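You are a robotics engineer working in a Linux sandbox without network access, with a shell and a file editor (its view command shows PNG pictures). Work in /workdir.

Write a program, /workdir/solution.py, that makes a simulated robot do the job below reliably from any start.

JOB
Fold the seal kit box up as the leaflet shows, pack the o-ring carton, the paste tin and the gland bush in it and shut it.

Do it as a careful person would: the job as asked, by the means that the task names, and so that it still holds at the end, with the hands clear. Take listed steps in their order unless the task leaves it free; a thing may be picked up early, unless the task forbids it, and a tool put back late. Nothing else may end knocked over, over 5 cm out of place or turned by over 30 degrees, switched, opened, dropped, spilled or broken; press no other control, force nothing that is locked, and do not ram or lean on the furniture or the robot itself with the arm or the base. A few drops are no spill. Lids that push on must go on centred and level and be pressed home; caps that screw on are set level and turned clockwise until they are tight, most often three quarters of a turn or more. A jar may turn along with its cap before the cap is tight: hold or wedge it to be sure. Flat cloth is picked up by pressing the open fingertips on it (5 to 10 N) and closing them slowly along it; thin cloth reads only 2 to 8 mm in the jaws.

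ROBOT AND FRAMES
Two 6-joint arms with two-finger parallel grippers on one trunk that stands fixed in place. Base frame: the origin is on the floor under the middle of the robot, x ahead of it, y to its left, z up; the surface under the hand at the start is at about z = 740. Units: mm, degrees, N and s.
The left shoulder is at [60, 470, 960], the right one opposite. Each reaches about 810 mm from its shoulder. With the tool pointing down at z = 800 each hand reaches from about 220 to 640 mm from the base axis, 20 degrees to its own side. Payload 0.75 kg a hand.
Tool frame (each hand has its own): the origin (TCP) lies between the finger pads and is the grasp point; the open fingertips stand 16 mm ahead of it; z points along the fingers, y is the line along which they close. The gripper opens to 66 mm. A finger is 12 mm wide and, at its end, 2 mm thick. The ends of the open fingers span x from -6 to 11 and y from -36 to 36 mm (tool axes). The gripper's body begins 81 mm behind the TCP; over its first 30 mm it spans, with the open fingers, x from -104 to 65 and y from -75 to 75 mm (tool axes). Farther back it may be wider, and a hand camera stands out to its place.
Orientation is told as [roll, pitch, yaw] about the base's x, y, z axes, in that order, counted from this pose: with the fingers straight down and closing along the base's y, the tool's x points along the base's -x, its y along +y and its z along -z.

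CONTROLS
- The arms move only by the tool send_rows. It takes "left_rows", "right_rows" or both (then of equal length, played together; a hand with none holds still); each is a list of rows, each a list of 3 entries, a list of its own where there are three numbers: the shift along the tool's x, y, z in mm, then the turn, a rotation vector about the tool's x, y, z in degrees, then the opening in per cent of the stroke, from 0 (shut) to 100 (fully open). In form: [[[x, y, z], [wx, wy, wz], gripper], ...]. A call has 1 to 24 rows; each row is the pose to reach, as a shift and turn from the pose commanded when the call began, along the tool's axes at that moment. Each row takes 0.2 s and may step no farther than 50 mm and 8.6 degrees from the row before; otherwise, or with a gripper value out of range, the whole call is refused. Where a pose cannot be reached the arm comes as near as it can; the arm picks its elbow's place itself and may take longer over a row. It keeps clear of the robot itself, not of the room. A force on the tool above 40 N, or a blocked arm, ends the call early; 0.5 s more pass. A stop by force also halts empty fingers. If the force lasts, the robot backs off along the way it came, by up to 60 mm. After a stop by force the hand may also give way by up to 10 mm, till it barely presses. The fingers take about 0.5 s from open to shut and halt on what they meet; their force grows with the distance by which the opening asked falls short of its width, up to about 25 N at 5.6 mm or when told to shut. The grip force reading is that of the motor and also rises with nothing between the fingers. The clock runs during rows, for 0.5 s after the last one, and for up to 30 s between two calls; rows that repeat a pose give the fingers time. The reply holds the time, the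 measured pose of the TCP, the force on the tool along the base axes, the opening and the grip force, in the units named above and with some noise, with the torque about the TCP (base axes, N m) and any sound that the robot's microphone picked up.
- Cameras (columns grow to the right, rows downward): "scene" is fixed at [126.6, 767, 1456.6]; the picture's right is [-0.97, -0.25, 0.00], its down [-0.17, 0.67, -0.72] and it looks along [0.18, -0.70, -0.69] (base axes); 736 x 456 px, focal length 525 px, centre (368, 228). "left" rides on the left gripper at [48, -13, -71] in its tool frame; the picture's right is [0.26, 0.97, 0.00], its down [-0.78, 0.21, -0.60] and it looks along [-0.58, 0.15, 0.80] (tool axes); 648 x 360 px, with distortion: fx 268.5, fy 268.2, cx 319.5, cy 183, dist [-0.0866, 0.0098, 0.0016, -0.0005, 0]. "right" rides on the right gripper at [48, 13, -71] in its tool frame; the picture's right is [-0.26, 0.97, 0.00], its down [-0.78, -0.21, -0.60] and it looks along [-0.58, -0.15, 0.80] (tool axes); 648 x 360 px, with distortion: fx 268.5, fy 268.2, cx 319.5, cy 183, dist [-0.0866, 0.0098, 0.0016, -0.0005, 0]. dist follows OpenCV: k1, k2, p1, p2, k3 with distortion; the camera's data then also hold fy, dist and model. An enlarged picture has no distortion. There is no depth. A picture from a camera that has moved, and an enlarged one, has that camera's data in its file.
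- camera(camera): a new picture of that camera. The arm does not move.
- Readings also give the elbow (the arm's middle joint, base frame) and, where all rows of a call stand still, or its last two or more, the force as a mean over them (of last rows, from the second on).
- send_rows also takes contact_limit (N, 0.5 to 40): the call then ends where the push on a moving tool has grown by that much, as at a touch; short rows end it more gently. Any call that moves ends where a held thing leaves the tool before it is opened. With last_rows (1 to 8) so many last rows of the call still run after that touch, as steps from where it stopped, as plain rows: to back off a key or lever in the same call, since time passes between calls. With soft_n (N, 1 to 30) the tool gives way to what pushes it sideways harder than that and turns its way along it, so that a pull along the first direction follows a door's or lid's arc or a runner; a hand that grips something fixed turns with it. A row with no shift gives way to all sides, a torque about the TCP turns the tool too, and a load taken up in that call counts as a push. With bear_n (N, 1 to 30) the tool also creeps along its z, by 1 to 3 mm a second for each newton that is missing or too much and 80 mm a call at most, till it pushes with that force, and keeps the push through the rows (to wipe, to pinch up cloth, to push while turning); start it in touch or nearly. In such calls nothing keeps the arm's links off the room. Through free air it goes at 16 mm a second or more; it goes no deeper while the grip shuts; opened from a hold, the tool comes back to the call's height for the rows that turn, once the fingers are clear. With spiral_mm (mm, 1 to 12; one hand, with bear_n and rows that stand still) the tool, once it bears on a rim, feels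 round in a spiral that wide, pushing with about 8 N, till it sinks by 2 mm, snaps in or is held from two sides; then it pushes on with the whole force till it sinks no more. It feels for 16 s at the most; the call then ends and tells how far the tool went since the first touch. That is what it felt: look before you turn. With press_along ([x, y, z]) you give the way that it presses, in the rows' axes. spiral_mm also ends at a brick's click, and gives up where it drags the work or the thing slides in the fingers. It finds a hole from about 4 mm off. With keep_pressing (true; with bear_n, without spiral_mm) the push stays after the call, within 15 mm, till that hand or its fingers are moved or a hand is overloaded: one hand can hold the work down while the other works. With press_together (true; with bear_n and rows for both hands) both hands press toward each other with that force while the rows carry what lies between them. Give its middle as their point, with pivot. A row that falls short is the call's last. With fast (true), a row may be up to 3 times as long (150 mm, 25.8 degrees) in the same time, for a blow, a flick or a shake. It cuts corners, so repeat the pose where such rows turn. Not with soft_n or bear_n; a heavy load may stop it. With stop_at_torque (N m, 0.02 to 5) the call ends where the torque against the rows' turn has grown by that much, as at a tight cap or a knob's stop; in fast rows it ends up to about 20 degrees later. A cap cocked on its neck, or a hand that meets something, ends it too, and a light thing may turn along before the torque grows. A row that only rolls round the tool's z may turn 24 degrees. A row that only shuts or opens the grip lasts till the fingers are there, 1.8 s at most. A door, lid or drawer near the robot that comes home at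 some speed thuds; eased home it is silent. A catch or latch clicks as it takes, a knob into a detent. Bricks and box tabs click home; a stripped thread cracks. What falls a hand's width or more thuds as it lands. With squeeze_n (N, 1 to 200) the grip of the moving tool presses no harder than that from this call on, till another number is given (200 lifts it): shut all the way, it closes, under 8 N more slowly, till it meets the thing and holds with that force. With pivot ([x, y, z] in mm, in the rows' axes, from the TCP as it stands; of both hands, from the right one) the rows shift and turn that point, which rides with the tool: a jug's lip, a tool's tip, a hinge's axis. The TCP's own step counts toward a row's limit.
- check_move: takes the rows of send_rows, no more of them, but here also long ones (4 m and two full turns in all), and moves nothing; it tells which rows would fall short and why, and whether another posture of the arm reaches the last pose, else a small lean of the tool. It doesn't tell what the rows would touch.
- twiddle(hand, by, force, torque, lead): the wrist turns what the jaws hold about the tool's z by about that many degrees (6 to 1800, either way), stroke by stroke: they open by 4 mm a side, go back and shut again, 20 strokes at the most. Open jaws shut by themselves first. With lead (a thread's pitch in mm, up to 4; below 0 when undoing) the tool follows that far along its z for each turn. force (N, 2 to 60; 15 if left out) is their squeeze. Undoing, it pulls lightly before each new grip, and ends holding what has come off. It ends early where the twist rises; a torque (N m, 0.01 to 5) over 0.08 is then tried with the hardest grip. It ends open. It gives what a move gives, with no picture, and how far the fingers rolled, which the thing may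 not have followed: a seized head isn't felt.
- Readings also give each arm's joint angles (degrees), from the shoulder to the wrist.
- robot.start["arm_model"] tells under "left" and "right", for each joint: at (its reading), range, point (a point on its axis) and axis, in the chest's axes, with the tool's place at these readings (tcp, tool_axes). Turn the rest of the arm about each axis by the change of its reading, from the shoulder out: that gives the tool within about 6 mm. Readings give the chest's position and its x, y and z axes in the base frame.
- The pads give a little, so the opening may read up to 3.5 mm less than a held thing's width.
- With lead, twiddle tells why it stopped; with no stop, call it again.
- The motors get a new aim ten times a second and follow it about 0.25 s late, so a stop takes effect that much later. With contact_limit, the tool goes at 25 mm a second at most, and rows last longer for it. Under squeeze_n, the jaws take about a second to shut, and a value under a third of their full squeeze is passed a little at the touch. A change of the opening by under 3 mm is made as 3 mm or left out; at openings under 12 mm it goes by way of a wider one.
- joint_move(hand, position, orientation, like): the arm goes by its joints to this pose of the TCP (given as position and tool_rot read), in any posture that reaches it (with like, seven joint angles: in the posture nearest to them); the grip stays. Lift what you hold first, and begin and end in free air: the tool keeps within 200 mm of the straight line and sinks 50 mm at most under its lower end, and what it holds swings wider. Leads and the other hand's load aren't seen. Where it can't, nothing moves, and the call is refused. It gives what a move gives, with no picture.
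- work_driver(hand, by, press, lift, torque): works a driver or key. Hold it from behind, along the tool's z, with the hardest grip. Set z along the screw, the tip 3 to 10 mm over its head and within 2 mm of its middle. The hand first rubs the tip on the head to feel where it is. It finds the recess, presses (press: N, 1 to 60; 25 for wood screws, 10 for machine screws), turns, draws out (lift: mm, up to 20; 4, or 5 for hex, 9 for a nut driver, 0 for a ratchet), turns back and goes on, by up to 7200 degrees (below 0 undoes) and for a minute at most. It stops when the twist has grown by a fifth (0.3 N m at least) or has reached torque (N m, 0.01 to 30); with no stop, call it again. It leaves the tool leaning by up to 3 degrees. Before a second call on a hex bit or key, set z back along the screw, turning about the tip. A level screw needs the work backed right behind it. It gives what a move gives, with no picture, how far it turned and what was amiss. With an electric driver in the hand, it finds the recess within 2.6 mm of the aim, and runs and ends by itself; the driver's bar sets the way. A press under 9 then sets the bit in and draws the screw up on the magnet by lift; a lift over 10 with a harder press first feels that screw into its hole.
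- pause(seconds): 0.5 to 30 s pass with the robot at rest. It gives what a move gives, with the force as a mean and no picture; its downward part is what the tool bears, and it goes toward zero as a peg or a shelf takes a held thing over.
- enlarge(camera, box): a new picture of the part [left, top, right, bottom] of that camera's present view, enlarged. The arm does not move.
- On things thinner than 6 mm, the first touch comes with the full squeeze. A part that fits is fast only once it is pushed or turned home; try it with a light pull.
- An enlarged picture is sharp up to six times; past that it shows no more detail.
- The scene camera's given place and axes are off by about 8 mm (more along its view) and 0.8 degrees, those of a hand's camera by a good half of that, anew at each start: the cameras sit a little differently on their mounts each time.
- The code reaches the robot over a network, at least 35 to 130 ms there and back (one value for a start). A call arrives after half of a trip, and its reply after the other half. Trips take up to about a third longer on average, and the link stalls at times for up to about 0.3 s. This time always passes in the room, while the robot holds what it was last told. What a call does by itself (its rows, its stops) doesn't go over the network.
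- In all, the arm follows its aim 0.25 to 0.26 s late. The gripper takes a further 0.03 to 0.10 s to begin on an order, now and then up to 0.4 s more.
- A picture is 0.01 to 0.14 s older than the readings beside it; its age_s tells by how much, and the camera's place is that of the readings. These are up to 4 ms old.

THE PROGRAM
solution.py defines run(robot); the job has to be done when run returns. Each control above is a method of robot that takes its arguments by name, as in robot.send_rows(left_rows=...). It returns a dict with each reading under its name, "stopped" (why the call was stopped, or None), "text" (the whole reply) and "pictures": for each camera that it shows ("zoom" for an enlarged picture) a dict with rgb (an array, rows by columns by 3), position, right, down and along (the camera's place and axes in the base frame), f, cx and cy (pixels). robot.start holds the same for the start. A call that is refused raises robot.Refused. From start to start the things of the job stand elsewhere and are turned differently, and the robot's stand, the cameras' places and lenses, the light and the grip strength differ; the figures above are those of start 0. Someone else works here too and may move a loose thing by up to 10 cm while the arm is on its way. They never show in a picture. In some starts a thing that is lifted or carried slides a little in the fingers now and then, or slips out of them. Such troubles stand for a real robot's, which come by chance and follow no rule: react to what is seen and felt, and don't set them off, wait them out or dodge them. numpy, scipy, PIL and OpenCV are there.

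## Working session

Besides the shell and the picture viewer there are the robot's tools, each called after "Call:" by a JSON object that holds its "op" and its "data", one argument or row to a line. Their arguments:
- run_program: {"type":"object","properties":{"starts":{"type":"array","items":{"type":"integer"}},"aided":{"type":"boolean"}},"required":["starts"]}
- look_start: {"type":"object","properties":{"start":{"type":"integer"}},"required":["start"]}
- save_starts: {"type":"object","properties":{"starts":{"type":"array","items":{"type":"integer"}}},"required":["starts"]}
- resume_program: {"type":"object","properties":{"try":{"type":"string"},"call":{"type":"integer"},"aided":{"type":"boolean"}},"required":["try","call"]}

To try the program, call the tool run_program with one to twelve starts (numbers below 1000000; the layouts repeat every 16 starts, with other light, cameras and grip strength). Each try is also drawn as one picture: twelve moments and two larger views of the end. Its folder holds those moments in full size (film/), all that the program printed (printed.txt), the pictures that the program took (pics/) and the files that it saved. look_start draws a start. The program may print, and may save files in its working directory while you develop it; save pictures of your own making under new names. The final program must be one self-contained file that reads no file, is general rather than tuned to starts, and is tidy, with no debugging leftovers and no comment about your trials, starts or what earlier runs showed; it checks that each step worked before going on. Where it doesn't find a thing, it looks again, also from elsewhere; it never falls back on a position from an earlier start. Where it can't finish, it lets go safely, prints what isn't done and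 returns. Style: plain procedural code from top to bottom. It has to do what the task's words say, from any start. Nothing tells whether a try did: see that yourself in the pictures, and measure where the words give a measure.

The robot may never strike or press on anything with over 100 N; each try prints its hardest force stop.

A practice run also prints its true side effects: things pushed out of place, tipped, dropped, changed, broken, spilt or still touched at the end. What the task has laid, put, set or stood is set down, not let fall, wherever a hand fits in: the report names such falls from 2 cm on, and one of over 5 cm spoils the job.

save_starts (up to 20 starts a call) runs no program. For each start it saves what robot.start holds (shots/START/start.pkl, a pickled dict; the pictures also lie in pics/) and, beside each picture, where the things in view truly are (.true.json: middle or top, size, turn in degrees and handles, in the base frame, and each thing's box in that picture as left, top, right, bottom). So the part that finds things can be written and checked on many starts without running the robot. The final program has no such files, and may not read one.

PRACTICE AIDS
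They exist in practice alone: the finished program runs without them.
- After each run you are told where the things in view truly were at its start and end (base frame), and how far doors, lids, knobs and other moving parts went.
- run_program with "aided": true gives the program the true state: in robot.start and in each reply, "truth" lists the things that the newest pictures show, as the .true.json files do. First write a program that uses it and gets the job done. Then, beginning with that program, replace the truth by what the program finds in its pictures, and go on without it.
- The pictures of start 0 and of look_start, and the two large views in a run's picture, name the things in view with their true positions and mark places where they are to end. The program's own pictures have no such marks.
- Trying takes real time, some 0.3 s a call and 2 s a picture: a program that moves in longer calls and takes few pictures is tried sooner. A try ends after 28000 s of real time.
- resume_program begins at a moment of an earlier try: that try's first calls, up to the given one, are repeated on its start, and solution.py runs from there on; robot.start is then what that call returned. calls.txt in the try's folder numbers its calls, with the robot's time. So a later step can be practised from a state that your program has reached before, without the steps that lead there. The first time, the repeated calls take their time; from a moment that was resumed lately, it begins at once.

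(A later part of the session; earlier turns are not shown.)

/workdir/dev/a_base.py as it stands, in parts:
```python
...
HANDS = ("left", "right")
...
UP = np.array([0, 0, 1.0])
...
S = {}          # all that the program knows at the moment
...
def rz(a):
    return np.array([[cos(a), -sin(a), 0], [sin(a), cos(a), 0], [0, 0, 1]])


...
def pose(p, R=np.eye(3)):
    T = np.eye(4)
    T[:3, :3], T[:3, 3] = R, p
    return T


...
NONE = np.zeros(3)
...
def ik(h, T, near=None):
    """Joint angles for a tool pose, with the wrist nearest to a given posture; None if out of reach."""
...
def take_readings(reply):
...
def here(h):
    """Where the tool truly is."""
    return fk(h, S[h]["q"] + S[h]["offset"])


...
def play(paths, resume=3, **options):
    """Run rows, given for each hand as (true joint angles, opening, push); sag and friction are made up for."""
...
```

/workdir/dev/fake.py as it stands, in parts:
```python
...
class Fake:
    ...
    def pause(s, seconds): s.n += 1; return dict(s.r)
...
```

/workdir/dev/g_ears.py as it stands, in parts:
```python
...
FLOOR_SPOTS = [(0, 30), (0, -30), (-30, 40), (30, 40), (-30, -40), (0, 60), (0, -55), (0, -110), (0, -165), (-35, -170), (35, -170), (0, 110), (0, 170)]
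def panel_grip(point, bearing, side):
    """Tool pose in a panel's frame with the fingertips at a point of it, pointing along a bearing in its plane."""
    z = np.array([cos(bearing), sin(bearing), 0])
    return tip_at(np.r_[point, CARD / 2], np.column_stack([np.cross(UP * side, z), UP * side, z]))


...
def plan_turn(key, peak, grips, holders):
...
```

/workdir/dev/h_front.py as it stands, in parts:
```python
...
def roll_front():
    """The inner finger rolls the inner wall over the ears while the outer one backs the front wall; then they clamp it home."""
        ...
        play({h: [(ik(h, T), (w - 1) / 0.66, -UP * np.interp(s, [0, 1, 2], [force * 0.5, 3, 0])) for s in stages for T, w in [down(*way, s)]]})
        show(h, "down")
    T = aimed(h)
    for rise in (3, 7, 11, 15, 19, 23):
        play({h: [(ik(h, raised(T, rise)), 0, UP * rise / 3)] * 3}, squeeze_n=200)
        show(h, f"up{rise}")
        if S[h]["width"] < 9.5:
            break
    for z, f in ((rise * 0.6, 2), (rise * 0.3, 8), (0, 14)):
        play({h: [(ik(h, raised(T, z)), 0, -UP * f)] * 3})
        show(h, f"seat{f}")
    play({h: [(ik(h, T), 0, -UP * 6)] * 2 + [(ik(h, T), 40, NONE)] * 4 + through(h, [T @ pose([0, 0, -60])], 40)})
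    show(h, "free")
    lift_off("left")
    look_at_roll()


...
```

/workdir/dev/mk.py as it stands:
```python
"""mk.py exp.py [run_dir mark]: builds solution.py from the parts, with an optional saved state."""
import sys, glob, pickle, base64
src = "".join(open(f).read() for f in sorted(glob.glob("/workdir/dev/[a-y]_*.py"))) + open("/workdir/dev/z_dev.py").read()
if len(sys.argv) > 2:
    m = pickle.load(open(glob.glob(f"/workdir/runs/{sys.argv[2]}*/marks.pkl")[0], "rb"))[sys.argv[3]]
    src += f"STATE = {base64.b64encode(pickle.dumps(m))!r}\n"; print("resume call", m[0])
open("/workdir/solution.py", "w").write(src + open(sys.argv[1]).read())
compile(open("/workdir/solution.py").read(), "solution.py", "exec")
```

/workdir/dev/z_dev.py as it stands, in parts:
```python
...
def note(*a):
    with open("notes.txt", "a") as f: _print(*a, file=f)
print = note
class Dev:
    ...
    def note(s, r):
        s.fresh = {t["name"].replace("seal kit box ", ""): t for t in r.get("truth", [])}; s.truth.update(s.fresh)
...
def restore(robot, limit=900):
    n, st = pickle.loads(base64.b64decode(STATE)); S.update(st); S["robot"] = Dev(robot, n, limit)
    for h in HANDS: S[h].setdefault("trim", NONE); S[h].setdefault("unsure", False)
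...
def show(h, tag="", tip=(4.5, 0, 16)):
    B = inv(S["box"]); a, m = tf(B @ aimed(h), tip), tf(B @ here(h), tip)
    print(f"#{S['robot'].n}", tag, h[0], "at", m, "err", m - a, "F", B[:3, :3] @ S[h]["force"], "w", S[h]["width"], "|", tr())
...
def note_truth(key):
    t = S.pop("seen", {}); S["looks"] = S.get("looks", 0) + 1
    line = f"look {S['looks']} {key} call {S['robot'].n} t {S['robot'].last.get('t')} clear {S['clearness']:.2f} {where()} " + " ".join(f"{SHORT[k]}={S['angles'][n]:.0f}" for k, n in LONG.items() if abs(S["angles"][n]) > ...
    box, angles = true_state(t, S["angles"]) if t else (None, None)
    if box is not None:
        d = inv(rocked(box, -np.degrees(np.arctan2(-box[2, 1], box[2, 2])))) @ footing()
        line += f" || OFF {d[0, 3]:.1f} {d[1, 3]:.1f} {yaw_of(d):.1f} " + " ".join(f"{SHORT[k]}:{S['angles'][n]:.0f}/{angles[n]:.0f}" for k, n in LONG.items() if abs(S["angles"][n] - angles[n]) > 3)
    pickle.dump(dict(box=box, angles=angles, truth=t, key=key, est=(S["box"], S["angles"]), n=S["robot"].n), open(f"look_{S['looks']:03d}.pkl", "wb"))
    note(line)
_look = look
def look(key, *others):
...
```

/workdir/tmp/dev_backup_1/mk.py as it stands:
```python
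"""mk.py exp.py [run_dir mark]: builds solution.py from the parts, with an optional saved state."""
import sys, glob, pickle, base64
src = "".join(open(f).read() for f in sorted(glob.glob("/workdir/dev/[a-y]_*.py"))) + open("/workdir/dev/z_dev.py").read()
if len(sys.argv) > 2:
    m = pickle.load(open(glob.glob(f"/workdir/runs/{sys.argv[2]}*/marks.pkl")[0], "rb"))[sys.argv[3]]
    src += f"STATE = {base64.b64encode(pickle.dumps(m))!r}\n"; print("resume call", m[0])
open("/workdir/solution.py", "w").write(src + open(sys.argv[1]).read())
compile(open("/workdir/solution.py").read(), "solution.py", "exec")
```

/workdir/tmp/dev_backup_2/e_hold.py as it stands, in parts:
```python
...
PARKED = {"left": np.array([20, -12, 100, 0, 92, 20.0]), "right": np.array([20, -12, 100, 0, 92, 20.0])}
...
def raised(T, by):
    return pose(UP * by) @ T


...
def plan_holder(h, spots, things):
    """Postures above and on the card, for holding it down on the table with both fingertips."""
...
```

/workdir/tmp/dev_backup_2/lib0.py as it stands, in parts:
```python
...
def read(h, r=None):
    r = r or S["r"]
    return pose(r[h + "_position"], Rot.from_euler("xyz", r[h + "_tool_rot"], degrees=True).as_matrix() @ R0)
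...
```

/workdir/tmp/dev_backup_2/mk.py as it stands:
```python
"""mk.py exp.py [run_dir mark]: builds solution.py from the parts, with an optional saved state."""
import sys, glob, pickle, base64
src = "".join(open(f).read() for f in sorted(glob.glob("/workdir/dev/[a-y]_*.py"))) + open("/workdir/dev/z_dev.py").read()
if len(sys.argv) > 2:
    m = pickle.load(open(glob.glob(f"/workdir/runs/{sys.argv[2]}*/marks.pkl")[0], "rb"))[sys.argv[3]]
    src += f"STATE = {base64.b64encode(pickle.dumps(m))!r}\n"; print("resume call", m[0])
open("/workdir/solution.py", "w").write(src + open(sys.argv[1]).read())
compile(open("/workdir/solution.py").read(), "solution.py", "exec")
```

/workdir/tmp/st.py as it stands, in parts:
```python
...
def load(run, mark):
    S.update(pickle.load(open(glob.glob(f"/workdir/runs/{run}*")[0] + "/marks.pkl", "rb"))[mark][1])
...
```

```bash
cd /workdir; for r in 061_start5 061_start103 060_start5; do echo $r; grep -E "^pressed|pinch: " runs/$r/notes.txt | sed -E 's/ box.*//' | cut -c1-150 | head -26; done
```

```text
061_start5
far pinch: width 2.0 depth 14 far=79.8
pressed 16.0 4.3 140.7 [ 1.2 -0.7 23.2] farB=-5.4 farF=-5.4 far=140.4
pressed 19.0 4.6 141.5 [-0.5  2.1 26.2] farB=-11.9 farF=-11.8 far=142.9
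pressed 22.0 5.5 144.5 [ 1.1  0.1 25.3] farB=-20.3 farF=-20.1 far=146.0
pressed 25.0 6.2 146.9 [ 1.1  1.  27.3] farB=-27.0 farF=-26.8 far=148.3
pressed 21.3 6.4 147.5 [ 1.7 -1.4 15.1] farB=-33.8 farF=-33.3 far=149.5
pressed 21.9 6.3 147.2 [-0.4  1.  17.8] farB=-33.8 farF=-33.4 far=149.5
pressed 22.9 6.7 148.5 [ 1.2  0.7 21. ] farB=-37.4 farF=-36.9 far=150.7
pressed 22.3 7.6 151.5 [-0.4  1.2 16.5] farB=-49.7 farF=-49.3 far=153.9
pressed 18.3 8.0 152.8 [-2.2  1.  10.1] farB=-57.1 farF=-56.7 far=155.7
pressed 14.3 7.8 152.3 [-1.2  1.8  7.6] farB=-56.3 farF=-55.9 far=155.0
far pinch: width 1.8 depth 14 front=0.7 farB=-30.8 farF=-30.5 far=92.2
near pinch: width 2.0 depth 13 near=77.9 farB=-30.7 far=91.3
pressed 16.0 4.3 141.6 [ 1.8 -1.2 26. ] nearB=-5.3 nearF=-5.2 near=140.4 farB=-30.7 farF=-30.4 far=91.3
pressed 19.0 5.3 145.3 [-4.5  0.8 26.7] nearB=-15.9 nearF=-15.8 near=144.3 farB=-30.7 farF=-30.4 far=91.3
pressed 22.0 6.0 148.0 [-0.3 -0.1 27.6] nearB=-21.9 nearF=-21.7 near=146.4 farB=-30.7 farF=-30.4 far=91.3
pressed 17.0 6.4 149.4 [ 3.6 -3.  11.7] nearB=-26.9 nearF=-26.6 near=147.3 farB=-30.7 farF=-30.4 far=91.3
pressed 15.4 6.3 149.0 [-4.4  1.1 10.9] nearB=-26.9 nearF=-26.6 near=147.0 farB=-30.7 farF=-30.4 far=91.3
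pressed 14.2 6.2 148.6 [-3.7  0.7 10.2] nearB=-26.7 nearF=-26.3 near=146.7 farB=-30.7 farF=-30.4 far=91.3
pressed 13.5 6.2 148.6 [-2.8  1.1  9.7] nearB=-26.3 nearF=-25.9 near=146.6 farB=-30.7 farF=-30.4 far=91.3
pressed 12.8 5.9 147.5 [-5.5  1.7  8.1] nearB=-25.2 nearF=-24.8 near=145.7 farB=-30.7 farF=-30.4 far=91.3
pressed 13.4 5.7 146.6 [-3.6  0.7 10.3] nearB=-23.2 nearF=-22.9 near=145.2 farB=-30.7 farF=-30.4 far=91.3
061_start103
far pinch: width 1.8 depth 13 far=79.1
pressed 16.0 4.2 141.8 [ 0.4  3.9 20.1] farB=-5.4 farF=-5.4 far=140.3
pressed 19.0 4.9 144.3 [ 5.2 -0.1 17.9] farB=-13.5 farF=-13.3 far=143.6
pressed 22.0 5.2 145.4 [ 2.8 -1.5 23.1] farB=-18.8 farF=-18.7 far=145.4
pressed 25.0 6.3 149.3 [ 5.  -0.1 21.8] farB=-27.6 farF=-27.3 far=148.5
pressed 18.4 6.3 149.1 [-4.   4.5 14.9] farB=-32.9 farF=-32.5 far=149.1
pressed 17.0 5.9 148.0 [-3.1  1.6 14. ] farB=-30.7 farF=-30.1 far=147.8
pressed 17.1 5.9 148.1 [-1.9  1.9 13.8] farB=-28.8 farF=-28.2 far=147.7
pressed 17.0 5.9 148.1 [-2.2  1.8 12. ] farB=-28.7 farF=-28.2 far=147.7
pressed 16.9 5.9 148.1 [-3.1  2.7 12.4] farB=-28.5 farF=-28.0 far=147.7
pressed 16.8 5.9 148.1 [-1.8  1.4  9.9] farB=-28.4 farF=-27.9 far=147.6
far pinch: width 1.8 depth 14 front=0.8 farB=-15.6 farF=-15.3 far=87.2
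near pinch: width 1.8 depth 12 nearF=1.0 near=78.9 farB=-15.5 far=86.5
pressed 16.0 3.8 141.1 [ 2.4 -1.5 23.3] nearB=-5.0 nearF=-5.0 near=140.3 farB=-15.5 farF=-15.2 far=86.5
pressed 19.0 4.9 145.4 [ 4.1 -1.7 26.8] nearB=-12.8 nearF=-12.6 near=143.6 farB=-15.5 farF=-15.2 far=86.5
pressed 22.0 5.2 146.4 [ 0.4 -0.1 26.7] nearB=-21.7 nearF=-21.5 near=146.5 farB=-15.5 farF=-15.2 far=86.5
pressed 23.9 5.6 148.0 [ 0.4  0.7 26.6] nearB=-25.7 nearF=-25.5 near=147.8 farB=-15.5 farF=-15.2 far=86.5
pressed 18.9 5.9 149.1 [-1.2 -0.2 12.5] nearB=-31.3 nearF=-30.9 near=148.7 farB=-15.5 farF=-15.2 far=86.5
pressed 17.6 5.9 149.1 [ 2.7 -1.6 10.6] nearB=-30.6 nearF=-30.1 near=148.5 farB=-15.5 farF=-15.2 far=86.5
pressed 16.2 5.9 149.2 [-6.4  3.  10.8] nearB=-29.9 nearF=-29.4 near=147.9 farB=-15.5 farF=-15.2 far=86.5
pressed 14.7 5.6 148.0 [0.2 0.  9.4] nearB=-27.9 nearF=-27.8 near=147.4 farB=-15.5 farF=-15.2 far=86.5
pressed 14.7 5.6 148.0 [-0.4  0.1  9.1] nearB=-27.9 nearF=-27.8 near=147.4 farB=-15.5 farF=-15.2 far=86.5
pressed 14.7 5.6 147.9 [-1.   1.1  9.7] nearB=-27.9 nearF=-27.8 near=147.4 farB=-15.5 farF=-15.2 far=86.5
far pinch: width 1.8 depth 14 nearB=-14.6 nearF=-14.3 near=88.1 farB=-15.5 farF=-15.2 far=85.7
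far pinch: width 1.8 depth 14 front=50.4 inner=22.5 nearB=87.8 nearF=88.7 near=87.3 farB=88.2 farF=88.4 far=88.1 top=1.4
far pinch: width 1.8 depth 14 front=52.2 inner=62.8 nearB=87.8 nearF=88.1 near=88.5 farB=88.2 farF=88.4 far=89.4 top=52.8
060_start5
far pinch: width 2.0 depth 13 far=78.7
pressed 16.0 4.3 141.2 [ 0.6  1.6 23.8] farB=-5.8 farF=-5.7 far=140.5
pressed 19.0 4.8 142.9 [ 0.2  0.3 24.5] farB=-11.9 farF=-11.8 far=142.7
pressed 22.0 5.5 145.3 [ 3.1 -2.8 25.1] farB=-19.6 farF=-19.5 far=145.6
pressed 25.0 6.2 147.8 [ 2.3 -0.1 27. ] farB=-26.0 farF=-25.7 far=148.0
pressed 20.2 6.3 148.2 [ 0.5  2.3 12.2] farB=-31.7 farF=-31.2 far=148.7
pressed 19.9 6.3 148.1 [ 0.4  2.1 13.4] farB=-31.0 farF=-30.5 far=148.5
pressed 19.8 6.2 147.7 [-0.2  2.  14.4] farB=-30.7 farF=-30.2 far=148.4
pressed 20.1 6.2 147.7 [ 3.4 -3.3 13.6] farB=-30.5 farF=-30.0 far=148.3
pressed 20.4 6.2 147.9 [ 2.7 -4.5 15.5] farB=-30.5 farF=-30.0 far=148.5
pressed 20.5 6.3 148.2 [ 2.5 -1.3 15.6] farB=-30.5 farF=-30.0 far=148.6
far pinch: width 1.8 depth 14 front=0.6 farB=-14.7 farF=-14.3 far=88.7
near pinch: width 2.0 depth 14 nearF=0.8 near=77.7 farB=-14.7 farF=-14.3 far=87.9
pressed 16.0 4.1 140.0 [ 1.9 -0.2 23.8] nearB=-4.8 nearF=-4.7 near=140.0 farB=-14.7 farF=-14.3 far=87.9
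pressed 19.0 5.0 142.7 [ 3.2  0.2 24.6] nearB=-15.3 nearF=-15.2 near=144.3 farB=-14.7 farF=-14.3 far=87.9
pressed 22.0 5.5 144.5 [-3.4  0.6 26.4] nearB=-19.8 nearF=-19.6 near=145.7 farB=-14.7 farF=-14.3 far=87.9
pressed 25.0 5.9 146.0 [ 0.7  0.3 27.6] nearB=-23.7 nearF=-23.5 near=147.1 farB=-14.7 farF=-14.3 far=87.9
pressed 27.4 6.2 147.0 [-0.4  1.7 28.8] nearB=-27.3 nearF=-27.0 near=148.3 farB=-14.7 farF=-14.3 far=87.9
pressed 23.7 6.6 148.4 [-2.2  1.2 16. ] nearB=-32.1 nearF=-31.7 near=149.1 farB=-14.7 farF=-14.3 far=87.9
pressed 23.1 6.4 147.7 [ 2.5 -2.6 14.4] nearB=-32.1 nearF=-31.7 near=149.0 farB=-14.7 farF=-14.3 far=87.9
pressed 23.5 6.4 147.6 [ 1.5 -0.9 16.3] nearB=-32.1 nearF=-31.7 near=149.0 farB=-14.7 farF=-14.3 far=87.9
pressed 23.9 6.6 148.3 [ 1.9 -1.7 17. ] nearB=-32.3 nearF=-31.8 near=149.1 farB=-14.7 farF=-14.3 far=87.9
pressed 23.5 6.6 148.3 [-0.9  0.1 15.7] nearB=-33.4 nearF=-32.9 near=149.3 farB=-14.7 farF=-14.3 far=87.9
pressed 23.1 6.6 148.3 [-2.4  0.3 14.6] nearB=-33.5 nearF=-33.0 near=149.3 farB=-14.7 farF=-14.3 far=87.9
far pinch: width 1.8 depth 14 nearB=-16.8 near=89.1 farB=-14.7 farF=-14.3 far=87.9
far pinch: width 1.8 depth 14 inner=21.4 nearB=88.6 nearF=88.2 near=88.6 farB=88.6 farF=88.4 far=88.8
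```

```bash
cd /workdir; cat > tmp/q.py <<'E'
exec(open('/workdir/tmp/st.py').read())
load("061_start5","fold_sides"); S["spare"]=0
for h in HANDS: S[h]["aim"]=PARKED[h]
def ok(key):
    out, along = (1 if "far" in key else -1), (1 if "back" in key else -1)
    grips = [panel_grip((out * 123.5, along * 113), 90 + out * 90 + lean_by, side) for lean_by in (0, 15, -15) for side in (1, -1)]
    r=plan_turn(key,148,grips,lambda o, things: plan_holder(o, FLOOR_SPOTS, things)); return r and r[0]
for place in ((389,197,3),(370,210,5),(350,200,10),(370,230,5)):
  S["box"]=pose([*place[:2],740],rz(place[2]))
  for a in (-31,-22,-14,0):
    res=[]
    for key in ("far back ear","near back ear","far front ear","near front ear"):
        old=S["angles"][key]; S["angles"][key]=a; res.append(ok(key)); S["angles"][key]=old
    print(place,a,res)
E
timeout 250 python3 tmp/q.py
```

```text
(389, 197, 3) -31 [None, None, 'left', 'left']
(389, 197, 3) -22 ['left', 'left', 'left', 'left']
(389, 197, 3) -14 ['left', 'left', 'left', 'left']
(389, 197, 3) 0 ['left', 'left', 'left', 'left']
(370, 210, 5) -31 [None, None, 'left', 'left']
(370, 210, 5) -22 ['left', 'left', 'left', 'left']
(370, 210, 5) -14 ['left', 'left', 'left', 'left']
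(370, 210, 5) 0 ['left', 'left', 'left', 'left']
(350, 200, 10) -31 [None, None, 'left', 'left']
(350, 200, 10) -22 ['left', 'left', 'left', 'left']
(350, 200, 10) -14 ['left', 'left', 'left', 'left']
(350, 200, 10) 0 ['left', 'left', 'left', 'left']
(370, 230, 5) -31 [None, None, 'left', 'left']
(370, 230, 5) -22 ['left', 'left', 'left', 'left']
(370, 230, 5) -14 ['left', 'left', 'left', 'left']
(370, 230, 5) 0 ['left', 'left', 'left', 'left']
```

```bash
cd /workdir; ls runs/061_start103/view_032*; python3 - <<'E'
import pickle
d="/workdir/runs/061_start103/"
m=pickle.load(open(d+"marks.pkl","rb")); n,st=m["raised"]; st=dict(st)
v=pickle.load(open(d+"view_0324.pkl","rb")); lk=pickle.load(open(d+"look_016.pkl","rb"))
st.update(left=v["state"]["left"],right=v["state"]["right"],box=lk["est"][0],angles=lk["est"][1]); m["look16"]=(324,st); print(lk["n"],n, list(st))
pickle.dump(m,open(d+"marks.pkl","wb"))
E
python3 - <<'E'
def sub(f, a, b, n=1):
    s = open(f).read()
    assert s.count(a) >= 1, (f, a)
    open(f, "w").write(s.replace(a, b))
sub("/workdir/dev/z_dev.py", "    note(line)\n", "    note(line); S[\"robot\"].marks[f\"look{S['looks']}\"] = (S[\"robot\"].n, copy.deepcopy({k: v for k, v in S.items() if k != \"robot\"}))\n")
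f="/workdir/dev/h_front.py"
sub(f, '''    for z, f in ((rise * 0.6, 2), (rise * 0.3, 8), (0, 14)):
        play({h: [(ik(h, raised(T, z)), 0, -UP * f)] * 3})
        show(h, f"seat{f}")
''', '''    seat(h, T, rise)
''')
E
cat > dev/x39.py <<'E'
class Stop(Exception): pass
def seat(h, T, rise):
    for z, f in ((rise * 0.6, 2), (rise * 0.3, 8), (0, 14), (0, 18), (0, 21)):
        play({h: [(ik(h, raised(T, z)), 0, -UP * f)] * 3})
        show(h, f"seat{f}")
    take_readings(S["robot"].pause(seconds=3)); show(h, "waited")
    for sq in (15, 10, 6):
        if S["clicks"] >= 2: break
        play({h: [(ik(h, T), 0, -UP * 21)] * 5}, squeeze_n=sq); show(h, f"sq{sq}")
        take_readings(S["robot"].pause(seconds=2)); show(h, "waited")
    raise Stop
def run(robot):
    restore(robot); S.update(clicks=0, wish=None)
    try: roll_front()
    except Stop: pass
E
python3 dev/mk.py dev/x39.py 061_start103 look16
```

```text
runs/061_start103/view_0322.pkl
runs/061_start103/view_0324.pkl
324 314 ['box', 'angles', 'items', 'picks', 'fixtures', 'spare', 'clicks', 'clearness', 'left', 'right', 'M', 'left end', 'tag', 'guesses', 'looks']
resume call 324
```

Call:
{"op": "resume_program", "data": {
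  "try": "061_start103",
  "call": 324,
  "aided": true
}}

```text
start 103: the program ran to its end; ended at 913 s after 29 calls; force stops 1, the hardest at 41 N; side effects: kit box is still touched; kit box front is still touched; kit box inner is still touched; picture: runs/062_start103/film.png
truly, at the start (base frame, mm): seal kit box middle [370.0, 236.0, 741.0], turned -4.0 degrees; o-ring carton middle [361.0, -25.0, 750.0], turned 69.0 degrees; seal kit box inside top [370.0, 238.0, 743.0], turned -4.0 degrees; paste tin middle [570.0, -27.0, 749.0], turned -74.0 degrees; gland bush middle [451.0, -92.0, 750.0], turned -108.0 degrees; seal kit box front wall middle [363.0, 129.0, 741.0], turned to -0.0 degrees (shut 90.0, open 0.0); seal kit box left side middle [258.0, 244.0, 741.0], turned to -0.0 degrees (shut 90.0, open 0.0); seal kit box wall top middle [361.0, 101.0, 741.0], turned to -0.0 degrees (shut 90.0, open 0.0); seal kit box back wall middle [377.0, 343.0, 741.0], turned to -0.0 degrees (shut 90.0, open 0.0); seal kit box right side middle [482.0, 229.0, 741.0], turned to 0.0 degrees (shut 90.0, open 0.0); seal kit box left front ear middle [251.0, 137.0, 741.0], turned to -0.0 degrees (shut 90.0, open 0.0); seal kit box inner wall middle [359.0, 72.0, 741.0], turned to -0.0 degrees (shut 90.0, open 0.0); seal kit box right front ear middle [475.0, 122.0, 741.0], turned to -0.0 degrees (shut 90.0, open 0.0); seal kit box left back ear middle [266.0, 350.0, 741.0], turned to 0.0 degrees (shut 90.0, open 0.0); seal kit box right back ear middle [489.0, 336.0, 741.0], turned to 0.0 degrees (shut 90.0, open 0.0); seal kit box lid middle [384.0, 445.0, 741.0], turned to 0.0 degrees (shut 90.0, open 0.0)
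truly, at the end (base frame, mm): seal kit box middle [331.0, 144.0, 741.0], turned 15.0 degrees; o-ring carton middle [361.0, -25.0, 750.0], turned 70.0 degrees; seal kit box inside top [331.0, 146.0, 743.0], turned 15.0 degrees; paste tin middle [570.0, -27.0, 749.0], turned -74.0 degrees; gland bush middle [451.0, -92.0, 750.0], turned -108.0 degrees; seal kit box inner wall middle [350.0, 71.0, 768.0], turned to 99.9 degrees (shut 90.0, open 0.0); seal kit box front wall middle [352.0, 65.0, 767.0], turned to 90.4 degrees (shut 90.0, open 0.0); seal kit box wall top middle [351.0, 69.0, 793.0], turned to 80.6 degrees (shut 90.0, open 0.0); seal kit box left front ear middle [295.0, 54.0, 767.0], turned to 89.9 degrees (shut 90.0, open 0.0); seal kit box right front ear middle [407.0, 83.0, 767.0], turned to 89.9 degrees (shut 90.0, open 0.0); seal kit box right back ear middle [367.0, 235.0, 767.0], turned to 88.2 degrees (shut 90.0, open 0.0); seal kit box left back ear middle [255.0, 206.0, 767.0], turned to 87.8 degrees (shut 90.0, open 0.0); seal kit box back wall middle [304.0, 248.0, 741.0], turned to 0.0 degrees (shut 90.0, open 0.0); seal kit box right side middle [415.0, 166.0, 767.0], turned to 89.1 degrees (shut 90.0, open 0.0); seal kit box left side middle [247.0, 122.0, 767.0], turned to 89.1 degrees (shut 90.0, open 0.0); seal kit box lid middle [278.0, 346.0, 742.0], turned to 0.0 degrees (shut 90.0, open 0.0)
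truly, parts that move: seal kit box front wall turns from 90 (shut) to 0 (open) degrees: -0 at the start, -2.8 to 90.6 on the way, 90.4 at the end; seal kit box left side turns from 90 (shut) to 0 (open) degrees: -0 at the start, -0 to 149.2 on the way, 89.1 at the end; seal kit box wall top turns from 90 (shut) to 0 (open) degrees: -0 at the start, -5 to 96.9 on the way, 80.6 at the end; seal kit box back wall turns from 90 (shut) to 0 (open) degrees: -0 at the start, -1.2 to 0.6 on the way, 0 at the end; seal kit box right side turns from 90 (shut) to 0 (open) degrees: 0 at the start, 0 to 149.6 on the way, 89.1 at the end; seal kit box left front ear turns from 90 (shut) to 0 (open) degrees: -0 at the start, -30.9 to 148.5 on the way, 89.9 at the end; seal kit box inner wall turns from 90 (shut) to 0 (open) degrees: -0 at the start, -0 to 110.5 on the way, 99.9 at the end; seal kit box right front ear turns from 90 (shut) to 0 (open) degrees: -0 at the start, -32.5 to 147.8 on the way, 89.9 at the end
```

```bash
cd /workdir; sed -E 's/ (nearB|farB|nearF|farF)=[-0-9.]+//g' runs/062_start103/notes.txt | cut -c1-200
```

```text
#331 over r at [  6.6 -81.2  71.9] err [ 2.2 -3.1 -1.5] F [-5.9 -9.3  3.2] w 33.9 | front=90.5 inner=24.6 near=87.3 far=87.1 top=3.5 box [330.0, 142.0, 741.0] 14.0 t0
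#332 f6 r at [  6.5 -78.1  70.4] err [ 2.1 -3.3 -2. ] F [-2.2 -9.8  5.6] w 33.6 | front=90.5 inner=33.3 near=87.3 far=87.1 top=8.0 box [330.0, 142.0, 741.0] 14.0 t0
#333 f9 r at [  6.5 -74.6  67.5] err [ 2.1 -4.4 -2.4] F [-2.7 -9.3  8.2] w 33.6 | front=90.6 inner=44.6 near=87.3 far=87.1 top=13.7 box [330.0, 142.0, 741.0] 14.0 t0
#334 f11 r at [  6.5 -70.9  62.8] err [ 2.2 -4.3 -3.6] F [-0.9 -8.3  9.3] w 33.9 | front=90.6 inner=47.5 near=87.3 far=87.1 top=32.7 box [330.0, 142.0, 741.0] 14.0 t0
#335 f12 r at [  6.6 -68.6  56.9] err [ 2.2 -4.6 -5.2] F [-2.8 -7.8 10.5] w 34.3 | front=90.5 inner=47.5 near=87.6 far=87.6 top=56.7 box [330.0, 142.0, 741.0] 14.0 t0
#336 f13 r at [  2.9 -65.2  47. ] err [ -1.4  -2.8 -10.6] F [-0.5 -2.9  6.5] w 34.6 | front=89.9 inner=46.8 near=88.8 far=88.8 top=81.5 box [330.0, 142.0, 741.0] 14.0 t0
#337 f14 r at [ -1.5 -64.9  36.7] err [ -5.9  -2.9 -15.9] F [3.2 2.5 6.3] w 34.6 | front=88.3 inner=51.8 near=89.5 far=89.5 top=93.6 box [330.0, 142.0, 741.0] 14.0 t0
#338 down r at [ -1.6 -73.5  28.6] err [-6.  -2.9 -7.3] F [ -9.3 -10.2   6.3] w 25.5 | front=89.1 inner=50.9 near=89.8 far=89.8 top=94.9 box [330.0, 142.0, 741.0] 14.0 t0
#339 down r at [  1.2 -71.8  26.4] err [-3.2 -3.7 -3.6] F [-10.9 -13.4   6.3] w 26.9 | front=90.2 inner=48.9 near=90.0 far=90.0 top=96.9 box [330.0, 142.0, 741.0] 14.0 t0
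stopped: stopped in row 3 (right hand): the held thing left the tool; the commanded pose is now the measured one
#341 down r at [  3.7 -72.8  23.9] err [-0.7 -4.8  0.8] F [ -8.9 -11.7   4.4] w 24.8 | front=88.7 inner=56.0 near=90.0 far=90.0 top=96.5 box [330.0, 142.0, 741.0] 14.0 t0
stopped: stopped in row 3 (right hand): the held thing left the tool; the commanded pose is now the measured one
#343 down r at [  5.  -73.6  22.3] err [ 0.6 -4.6  6.2] F [-13.7 -18.3  10.2] w 20.3 | front=89.8 inner=67.9 near=89.9 far=89.9 top=92.2 box [330.0, 143.0, 741.0] 14.0 t0
#344 up3 r at [  5.  -73.6  22.4] err [ 0.7 -4.6  3.3] F [ -9.9 -13.6  -3.1] w 19.6 | front=90.4 inner=73.1 near=89.6 far=89.6 top=87.9 box [330.0, 143.0, 741.0] 14.0 t0
#345 up7 r at [  5.1 -73.8  22.5] err [ 0.8 -4.8 -0.6] F [-1.5 -2.6 -4.2] w 19.2 | front=90.4 inner=76.5 near=89.2 far=89.2 top=85.5 box [330.0, 143.0, 741.0] 15.0 t0
#346 up11 r at [  5.2 -75.   22.8] err [ 0.8 -6.  -4.3] F [-4.8 -8.2 -7.6] w 17.1 | front=90.5 inner=87.4 near=89.1 far=89.1 top=78.3 box [331.0, 143.0, 741.0] 15.0 t0
#347 up15 r at [  6.  -78.7  23.7] err [ 1.6 -9.7 -7.3] F [-0.8 -3.2 -9.9] w 8.4 | front=90.4 inner=110.5 near=89.1 far=89.1 top=69.5 box [331.0, 144.0, 742.0] 15.0 t0
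#348 seat2 r at [  6.4 -78.6  23.5] err [ 2.  -9.6 -1.6] F [-13.  -17.9  12.4] w 8.4 | front=90.5 inner=110.3 near=89.1 far=89.1 top=69.7 box [331.0, 144.0, 741.0] 15.0 t0
#349 seat8 r at [  6.7 -78.6  23.4] err [ 2.3 -9.6  2.8] F [ -8.1 -10.9  24.4] w 8.4 | front=90.5 inner=110.2 near=89.1 far=89.1 top=69.8 box [331.0, 144.0, 741.0] 15.0 t0
#350 seat14 r at [  6.8 -78.5  23.3] err [ 2.5 -9.5  7.2] F [ -9.  -12.   30.9] w 8.4 | front=90.5 inner=109.8 near=89.1 far=89.1 top=70.3 box [331.0, 144.0, 741.0] 15.0 t0
  SOUND 351 heard: click, click
#351 seat18 r at [  7.  -78.4  21.8] err [ 2.7 -9.4  5.7] F [-1.3 -1.8 34.6] w 8.4 | front=90.5 inner=100.0 near=89.1 far=89.1 top=80.5 box [331.0, 144.0, 741.0] 15.0 t0
stopped: stopped in row 3 (right hand): the force on the tool passed its limit at 41 N (the readings are from after the stop); the commanded pose is now the measured one
#352 seat21 r at [  6.5 -78.7  22. ] err [0. 0. 0.] F [1.2 3.6 2.5] w 8.4 | front=90.5 inner=99.9 near=89.1 far=89.1 top=80.6 box [331.0, 144.0, 741.0] 15.0 t0
#353 waited r at [  6.5 -78.7  22.1] err [-0.  -0.   0.1] F [1.9 2.7 2.6] w 8.4 | front=90.4 inner=99.9 near=89.1 far=89.1 top=80.6 box [331.0, 144.0, 741.0] 15.0 t0
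```

```bash
cd /workdir; cat > dev/x39.py <<'E'
class Stop(Exception): pass
def seat(h, T, rise):
    H = here(h)
    T = pose(H[:3, 3] - T[:3, 3]) @ T
    play({h: [(ik(h, T), 0, NONE)] * 5}, squeeze_n=10); show(h, "light")
    for f in (6, 10, 14, 17, 20, 23, 26, 29):
        if S["clicks"] >= 2: break
        if not play({h: [(ik(h, T), 0, -UP * f)] * 3}): break
        show(h, f"seat{f}")
    raise Stop
def run(robot):
    restore(robot); S.update(clicks=0, wish=None)
    try: roll_front()
    except Stop: pass
E
python3 dev/mk.py dev/x39.py 061_start103 look16
```

```text
resume call 324
```

Call:
{"op": "resume_program", "data": {
  "try": "061_start103",
  "call": 324,
  "aided": true
}}

```text
start 103: the program ran to its end; ended at 906 s after 25 calls; force stops 0; side effects: kit box is still touched; kit box front is still touched; kit box inner is still touched; picture: runs/063_start103/film.png
truly, at the start (base frame, mm): seal kit box middle [370.0, 236.0, 741.0], turned -4.0 degrees; o-ring carton middle [361.0, -25.0, 750.0], turned 69.0 degrees; seal kit box inside top [370.0, 238.0, 743.0], turned -4.0 degrees; paste tin middle [570.0, -27.0, 749.0], turned -74.0 degrees; gland bush middle [451.0, -92.0, 750.0], turned -108.0 degrees; seal kit box front wall middle [363.0, 129.0, 741.0], turned to -0.0 degrees (shut 90.0, open 0.0); seal kit box left side middle [258.0, 244.0, 741.0], turned to -0.0 degrees (shut 90.0, open 0.0); seal kit box wall top middle [361.0, 101.0, 741.0], turned to -0.0 degrees (shut 90.0, open 0.0); seal kit box back wall middle [377.0, 343.0, 741.0], turned to -0.0 degrees (shut 90.0, open 0.0); seal kit box right side middle [482.0, 229.0, 741.0], turned to 0.0 degrees (shut 90.0, open 0.0); seal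 kit box left front ear middle [251.0, 137.0, 741.0], turned to -0.0 degrees (shut 90.0, open 0.0); seal kit box inner wall middle [359.0, 72.0, 741.0], turned to -0.0 degrees (shut 90.0, open 0.0); seal kit box right front ear middle [475.0, 122.0, 741.0], turned to -0.0 degrees (shut 90.0, open 0.0); seal kit box left back ear middle [266.0, 350.0, 741.0], turned to 0.0 degrees (shut 90.0, open 0.0); seal kit box right back ear middle [489.0, 336.0, 741.0], turned to 0.0 degrees (shut 90.0, open 0.0); seal kit box lid middle [384.0, 445.0, 741.0], turned to 0.0 degrees (shut 90.0, open 0.0)
truly, at the end (base frame, mm): seal kit box middle [332.0, 144.0, 741.0], turned 15.0 degrees; o-ring carton middle [361.0, -25.0, 750.0], turned 70.0 degrees; seal kit box inside top [332.0, 146.0, 743.0], turned 15.0 degrees; paste tin middle [570.0, -27.0, 749.0], turned -74.0 degrees; gland bush middle [451.0, -92.0, 750.0], turned -108.0 degrees; seal kit box inner wall middle [351.0, 71.0, 768.0], turned to 99.8 degrees (shut 90.0, open 0.0); seal kit box front wall middle [353.0, 65.0, 767.0], turned to 89.8 degrees (shut 90.0, open 0.0); seal kit box wall top middle [352.0, 68.0, 793.0], turned to 80.6 degrees (shut 90.0, open 0.0); seal kit box left front ear middle [297.0, 53.0, 767.0], turned to 89.6 degrees (shut 90.0, open 0.0); seal kit box right front ear middle [408.0, 83.0, 767.0], turned to 89.6 degrees (shut 90.0, open 0.0); seal kit box right back ear middle [368.0, 236.0, 767.0], turned to 88.2 degrees (shut 90.0, open 0.0); seal kit box left back ear middle [255.0, 206.0, 767.0], turned to 87.8 degrees (shut 90.0, open 0.0); seal kit box back wall middle [304.0, 248.0, 741.0], turned to 0.0 degrees (shut 90.0, open 0.0); seal kit box right side middle [416.0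, 166.0, 767.0], turned to 89.1 degrees (shut 90.0, open 0.0); seal kit box left side middle [248.0, 122.0, 767.0], turned to 89.2 degrees (shut 90.0, open 0.0); seal kit box lid middle [278.0, 346.0, 742.0], turned to -0.0 degrees (shut 90.0, open 0.0)
truly, parts that move: seal kit box front wall turns from 90 (shut) to 0 (open) degrees: -0 at the start, -0 to 90.7 on the way, 89.8 at the end; seal kit box left side turns from 90 (shut) to 0 (open) degrees: -0 at the start, -0 to 90 on the way, 89.2 at the end; seal kit box wall top turns from 90 (shut) to 0 (open) degrees: -0 at the start, -0 to 97.4 on the way, 80.6 at the end; seal kit box back wall turns from 90 (shut) to 0 (open) degrees: -0 at the start, -0.2 to -0 on the way, 0 at the end; seal kit box right side turns from 90 (shut) to 0 (open) degrees: 0 at the start, 0 to 90 on the way, 89.1 at the end; seal kit box left front ear turns from 90 (shut) to 0 (open) degrees: -0 at the start, -0 to 93.4 on the way, 89.6 at the end; seal kit box inner wall turns from 90 (shut) to 0 (open) degrees: -0 at the start, -0 to 110.8 on the way, 99.8 at the end; seal kit box right front ear turns from 90 (shut) to 0 (open) degrees: -0 at the start, -0 to 93.4 on the way, 89.6 at the end
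```

```bash
cd /workdir; sed -E 's/ (nearB|farB|nearF|farF)=[-0-9.]+//g; s/ box .*//' runs/063_start103/notes.txt | cut -c1-200 | tail -16
```

```text
#335 f13 r at [ -0.1 -62.1  47.3] err [ -4.5   0.3 -10.2] F [ 0.1 -2.   8.2] w 34.3 | front=88.7 inner=45.6 near=87.7 far=87.7 top=76.7
#336 f14 r at [ -2.4 -63.8  37.5] err [ -6.8  -1.7 -15.2] F [-1.  -2.   6.8] w 34.6 | front=87.9 inner=53.0 near=89.2 far=89.2 top=89.5
stopped: stopped in row 3 (right hand): the held thing left the tool; the commanded pose is now the measured one
#338 down r at [ -2.2 -73.3  29.2] err [-6.6 -2.7 -6.7] F [-8.1 -8.4  0.6] w 26.6 | front=89.2 inner=49.6 near=89.6 far=89.6 top=93.4
#339 down r at [  0.8 -71.6  29.5] err [-3.6 -3.5 -0.5] F [-12.4 -16.4   2.8] w 26.9 | front=90.5 inner=48.7 near=89.8 far=89.8 top=93.6
stopped: stopped in row 3 (right hand): the held thing left the tool; the commanded pose is now the measured one
#341 down r at [  7.8 -70.9  28.5] err [ 3.4 -2.8  5.4] F [ -7.2 -12.1   6.4] w 25.2 | front=90.0 inner=51.1 near=90.0 far=90.0 top=96.4
#342 down r at [  9.4 -71.6  24.5] err [ 5.  -2.6  8.4] F [ -7.7 -12.7   7.3] w 23.4 | front=90.3 inner=57.4 near=90.0 far=90.0 top=97.4
#343 up3 r at [  8.9 -74.   24.8] err [ 4.6 -5.   5.7] F [-3.5 -7.7 -3.8] w 19.2 | front=89.1 inner=65.6 near=89.9 far=90.0 top=94.5
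#344 up7 r at [  8.8 -74.   24.8] err [ 4.5 -5.   1.7] F [ 0.9 -1.5 -7.3] w 19.2 | front=89.3 inner=67.1 near=89.9 far=90.0 top=93.3
#345 up11 r at [  8.6 -74.3  25.6] err [ 4.3 -5.3 -1.5] F [ 4.2  2.9 -8.6] w 17.8 | front=89.7 inner=76.1 near=89.6 far=89.5 top=86.5
#346 up15 r at [  8.9 -78.4  27.4] err [ 4.5 -9.4 -3.6] F [ 5.3  2.6 -8.7] w 8.4 | front=90.4 inner=110.8 near=89.2 far=89.1 top=69.2
#347 light r at [  8.9 -78.7  27.5] err [-0.1 -0.7 -0. ] F [ 1.6  0.4 -2.4] w 8.8 | front=90.0 inner=110.1 near=89.2 far=89.1 top=69.9
#348 seat6 r at [  9.2 -78.8  26.7] err [ 0.2 -0.8 -0.8] F [-4.7 -7.2 11. ] w 8.8 | front=89.7 inner=102.7 near=89.2 far=89.1 top=77.6
  SOUND 349 heard: click, click
#349 seat10 r at [  8.9 -78.9  25.6] err [-0.1 -0.9 -1.9] F [ 2.   2.4 14.1] w 8.8 | front=89.8 inner=99.8 near=89.2 far=89.1 top=80.6
```

```bash
cd /workdir; ls dev; wc -l dev/[a-z]_*.py; cat dev/mk.py
```

```text
a_base.py
b_room.py
c_box.py
d_see.py
d_track.py
e1.py
e2.py
e3.py
e_hold.py
f_fold.py
fake.py
g_ears.py
h_front.py
i_lid.py
j_pack.py
k_job.py
kin.py
lib0.py
mk.py
plot.py
vis.py
x1.py
x10.py
x11.py
x12.py
x13.py
x14.py
x15.py
x16.py
x17.py
x18.py
x19.py
x2.py
x20.py
x21.py
x22.py
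x23.py
x24.py
x25.py
x26.py
x27.py
x28.py
x29.py
x3.py
x30.py
x31.py
x32.py
x33.py
x34.py
x35.py
x36.py
x37.py
x38.py
x39.py
x4.py
x5.py
x6.py
x7.py
x8.py
x9.py
z_dev.py
   289 dev/a_base.py
   134 dev/b_room.py
   107 dev/c_box.py
   356 dev/d_see.py
   221 dev/d_track.py
    57 dev/e_hold.py
   286 dev/f_fold.py
    57 dev/g_ears.py
   140 dev/h_front.py
   119 dev/i_lid.py
   151 dev/j_pack.py
   115 dev/k_job.py
    98 dev/z_dev.py
  2130 total
"""mk.py exp.py [run_dir mark]: builds solution.py from the parts, with an optional saved state."""
import sys, glob, pickle, base64
src = "".join(open(f).read() for f in sorted(glob.glob("/workdir/dev/[a-y]_*.py"))) + open("/workdir/dev/z_dev.py").read()
if len(sys.argv) > 2:
    m = pickle.load(open(glob.glob(f"/workdir/runs/{sys.argv[2]}*/marks.pkl")[0], "rb"))[sys.argv[3]]
    src += f"STATE = {base64.b64encode(pickle.dumps(m))!r}\n"; print("resume call", m[0])
open("/workdir/solution.py", "w").write(src + open(sys.argv[1]).read())
compile(open("/workdir/solution.py").read(), "solution.py", "exec")
```

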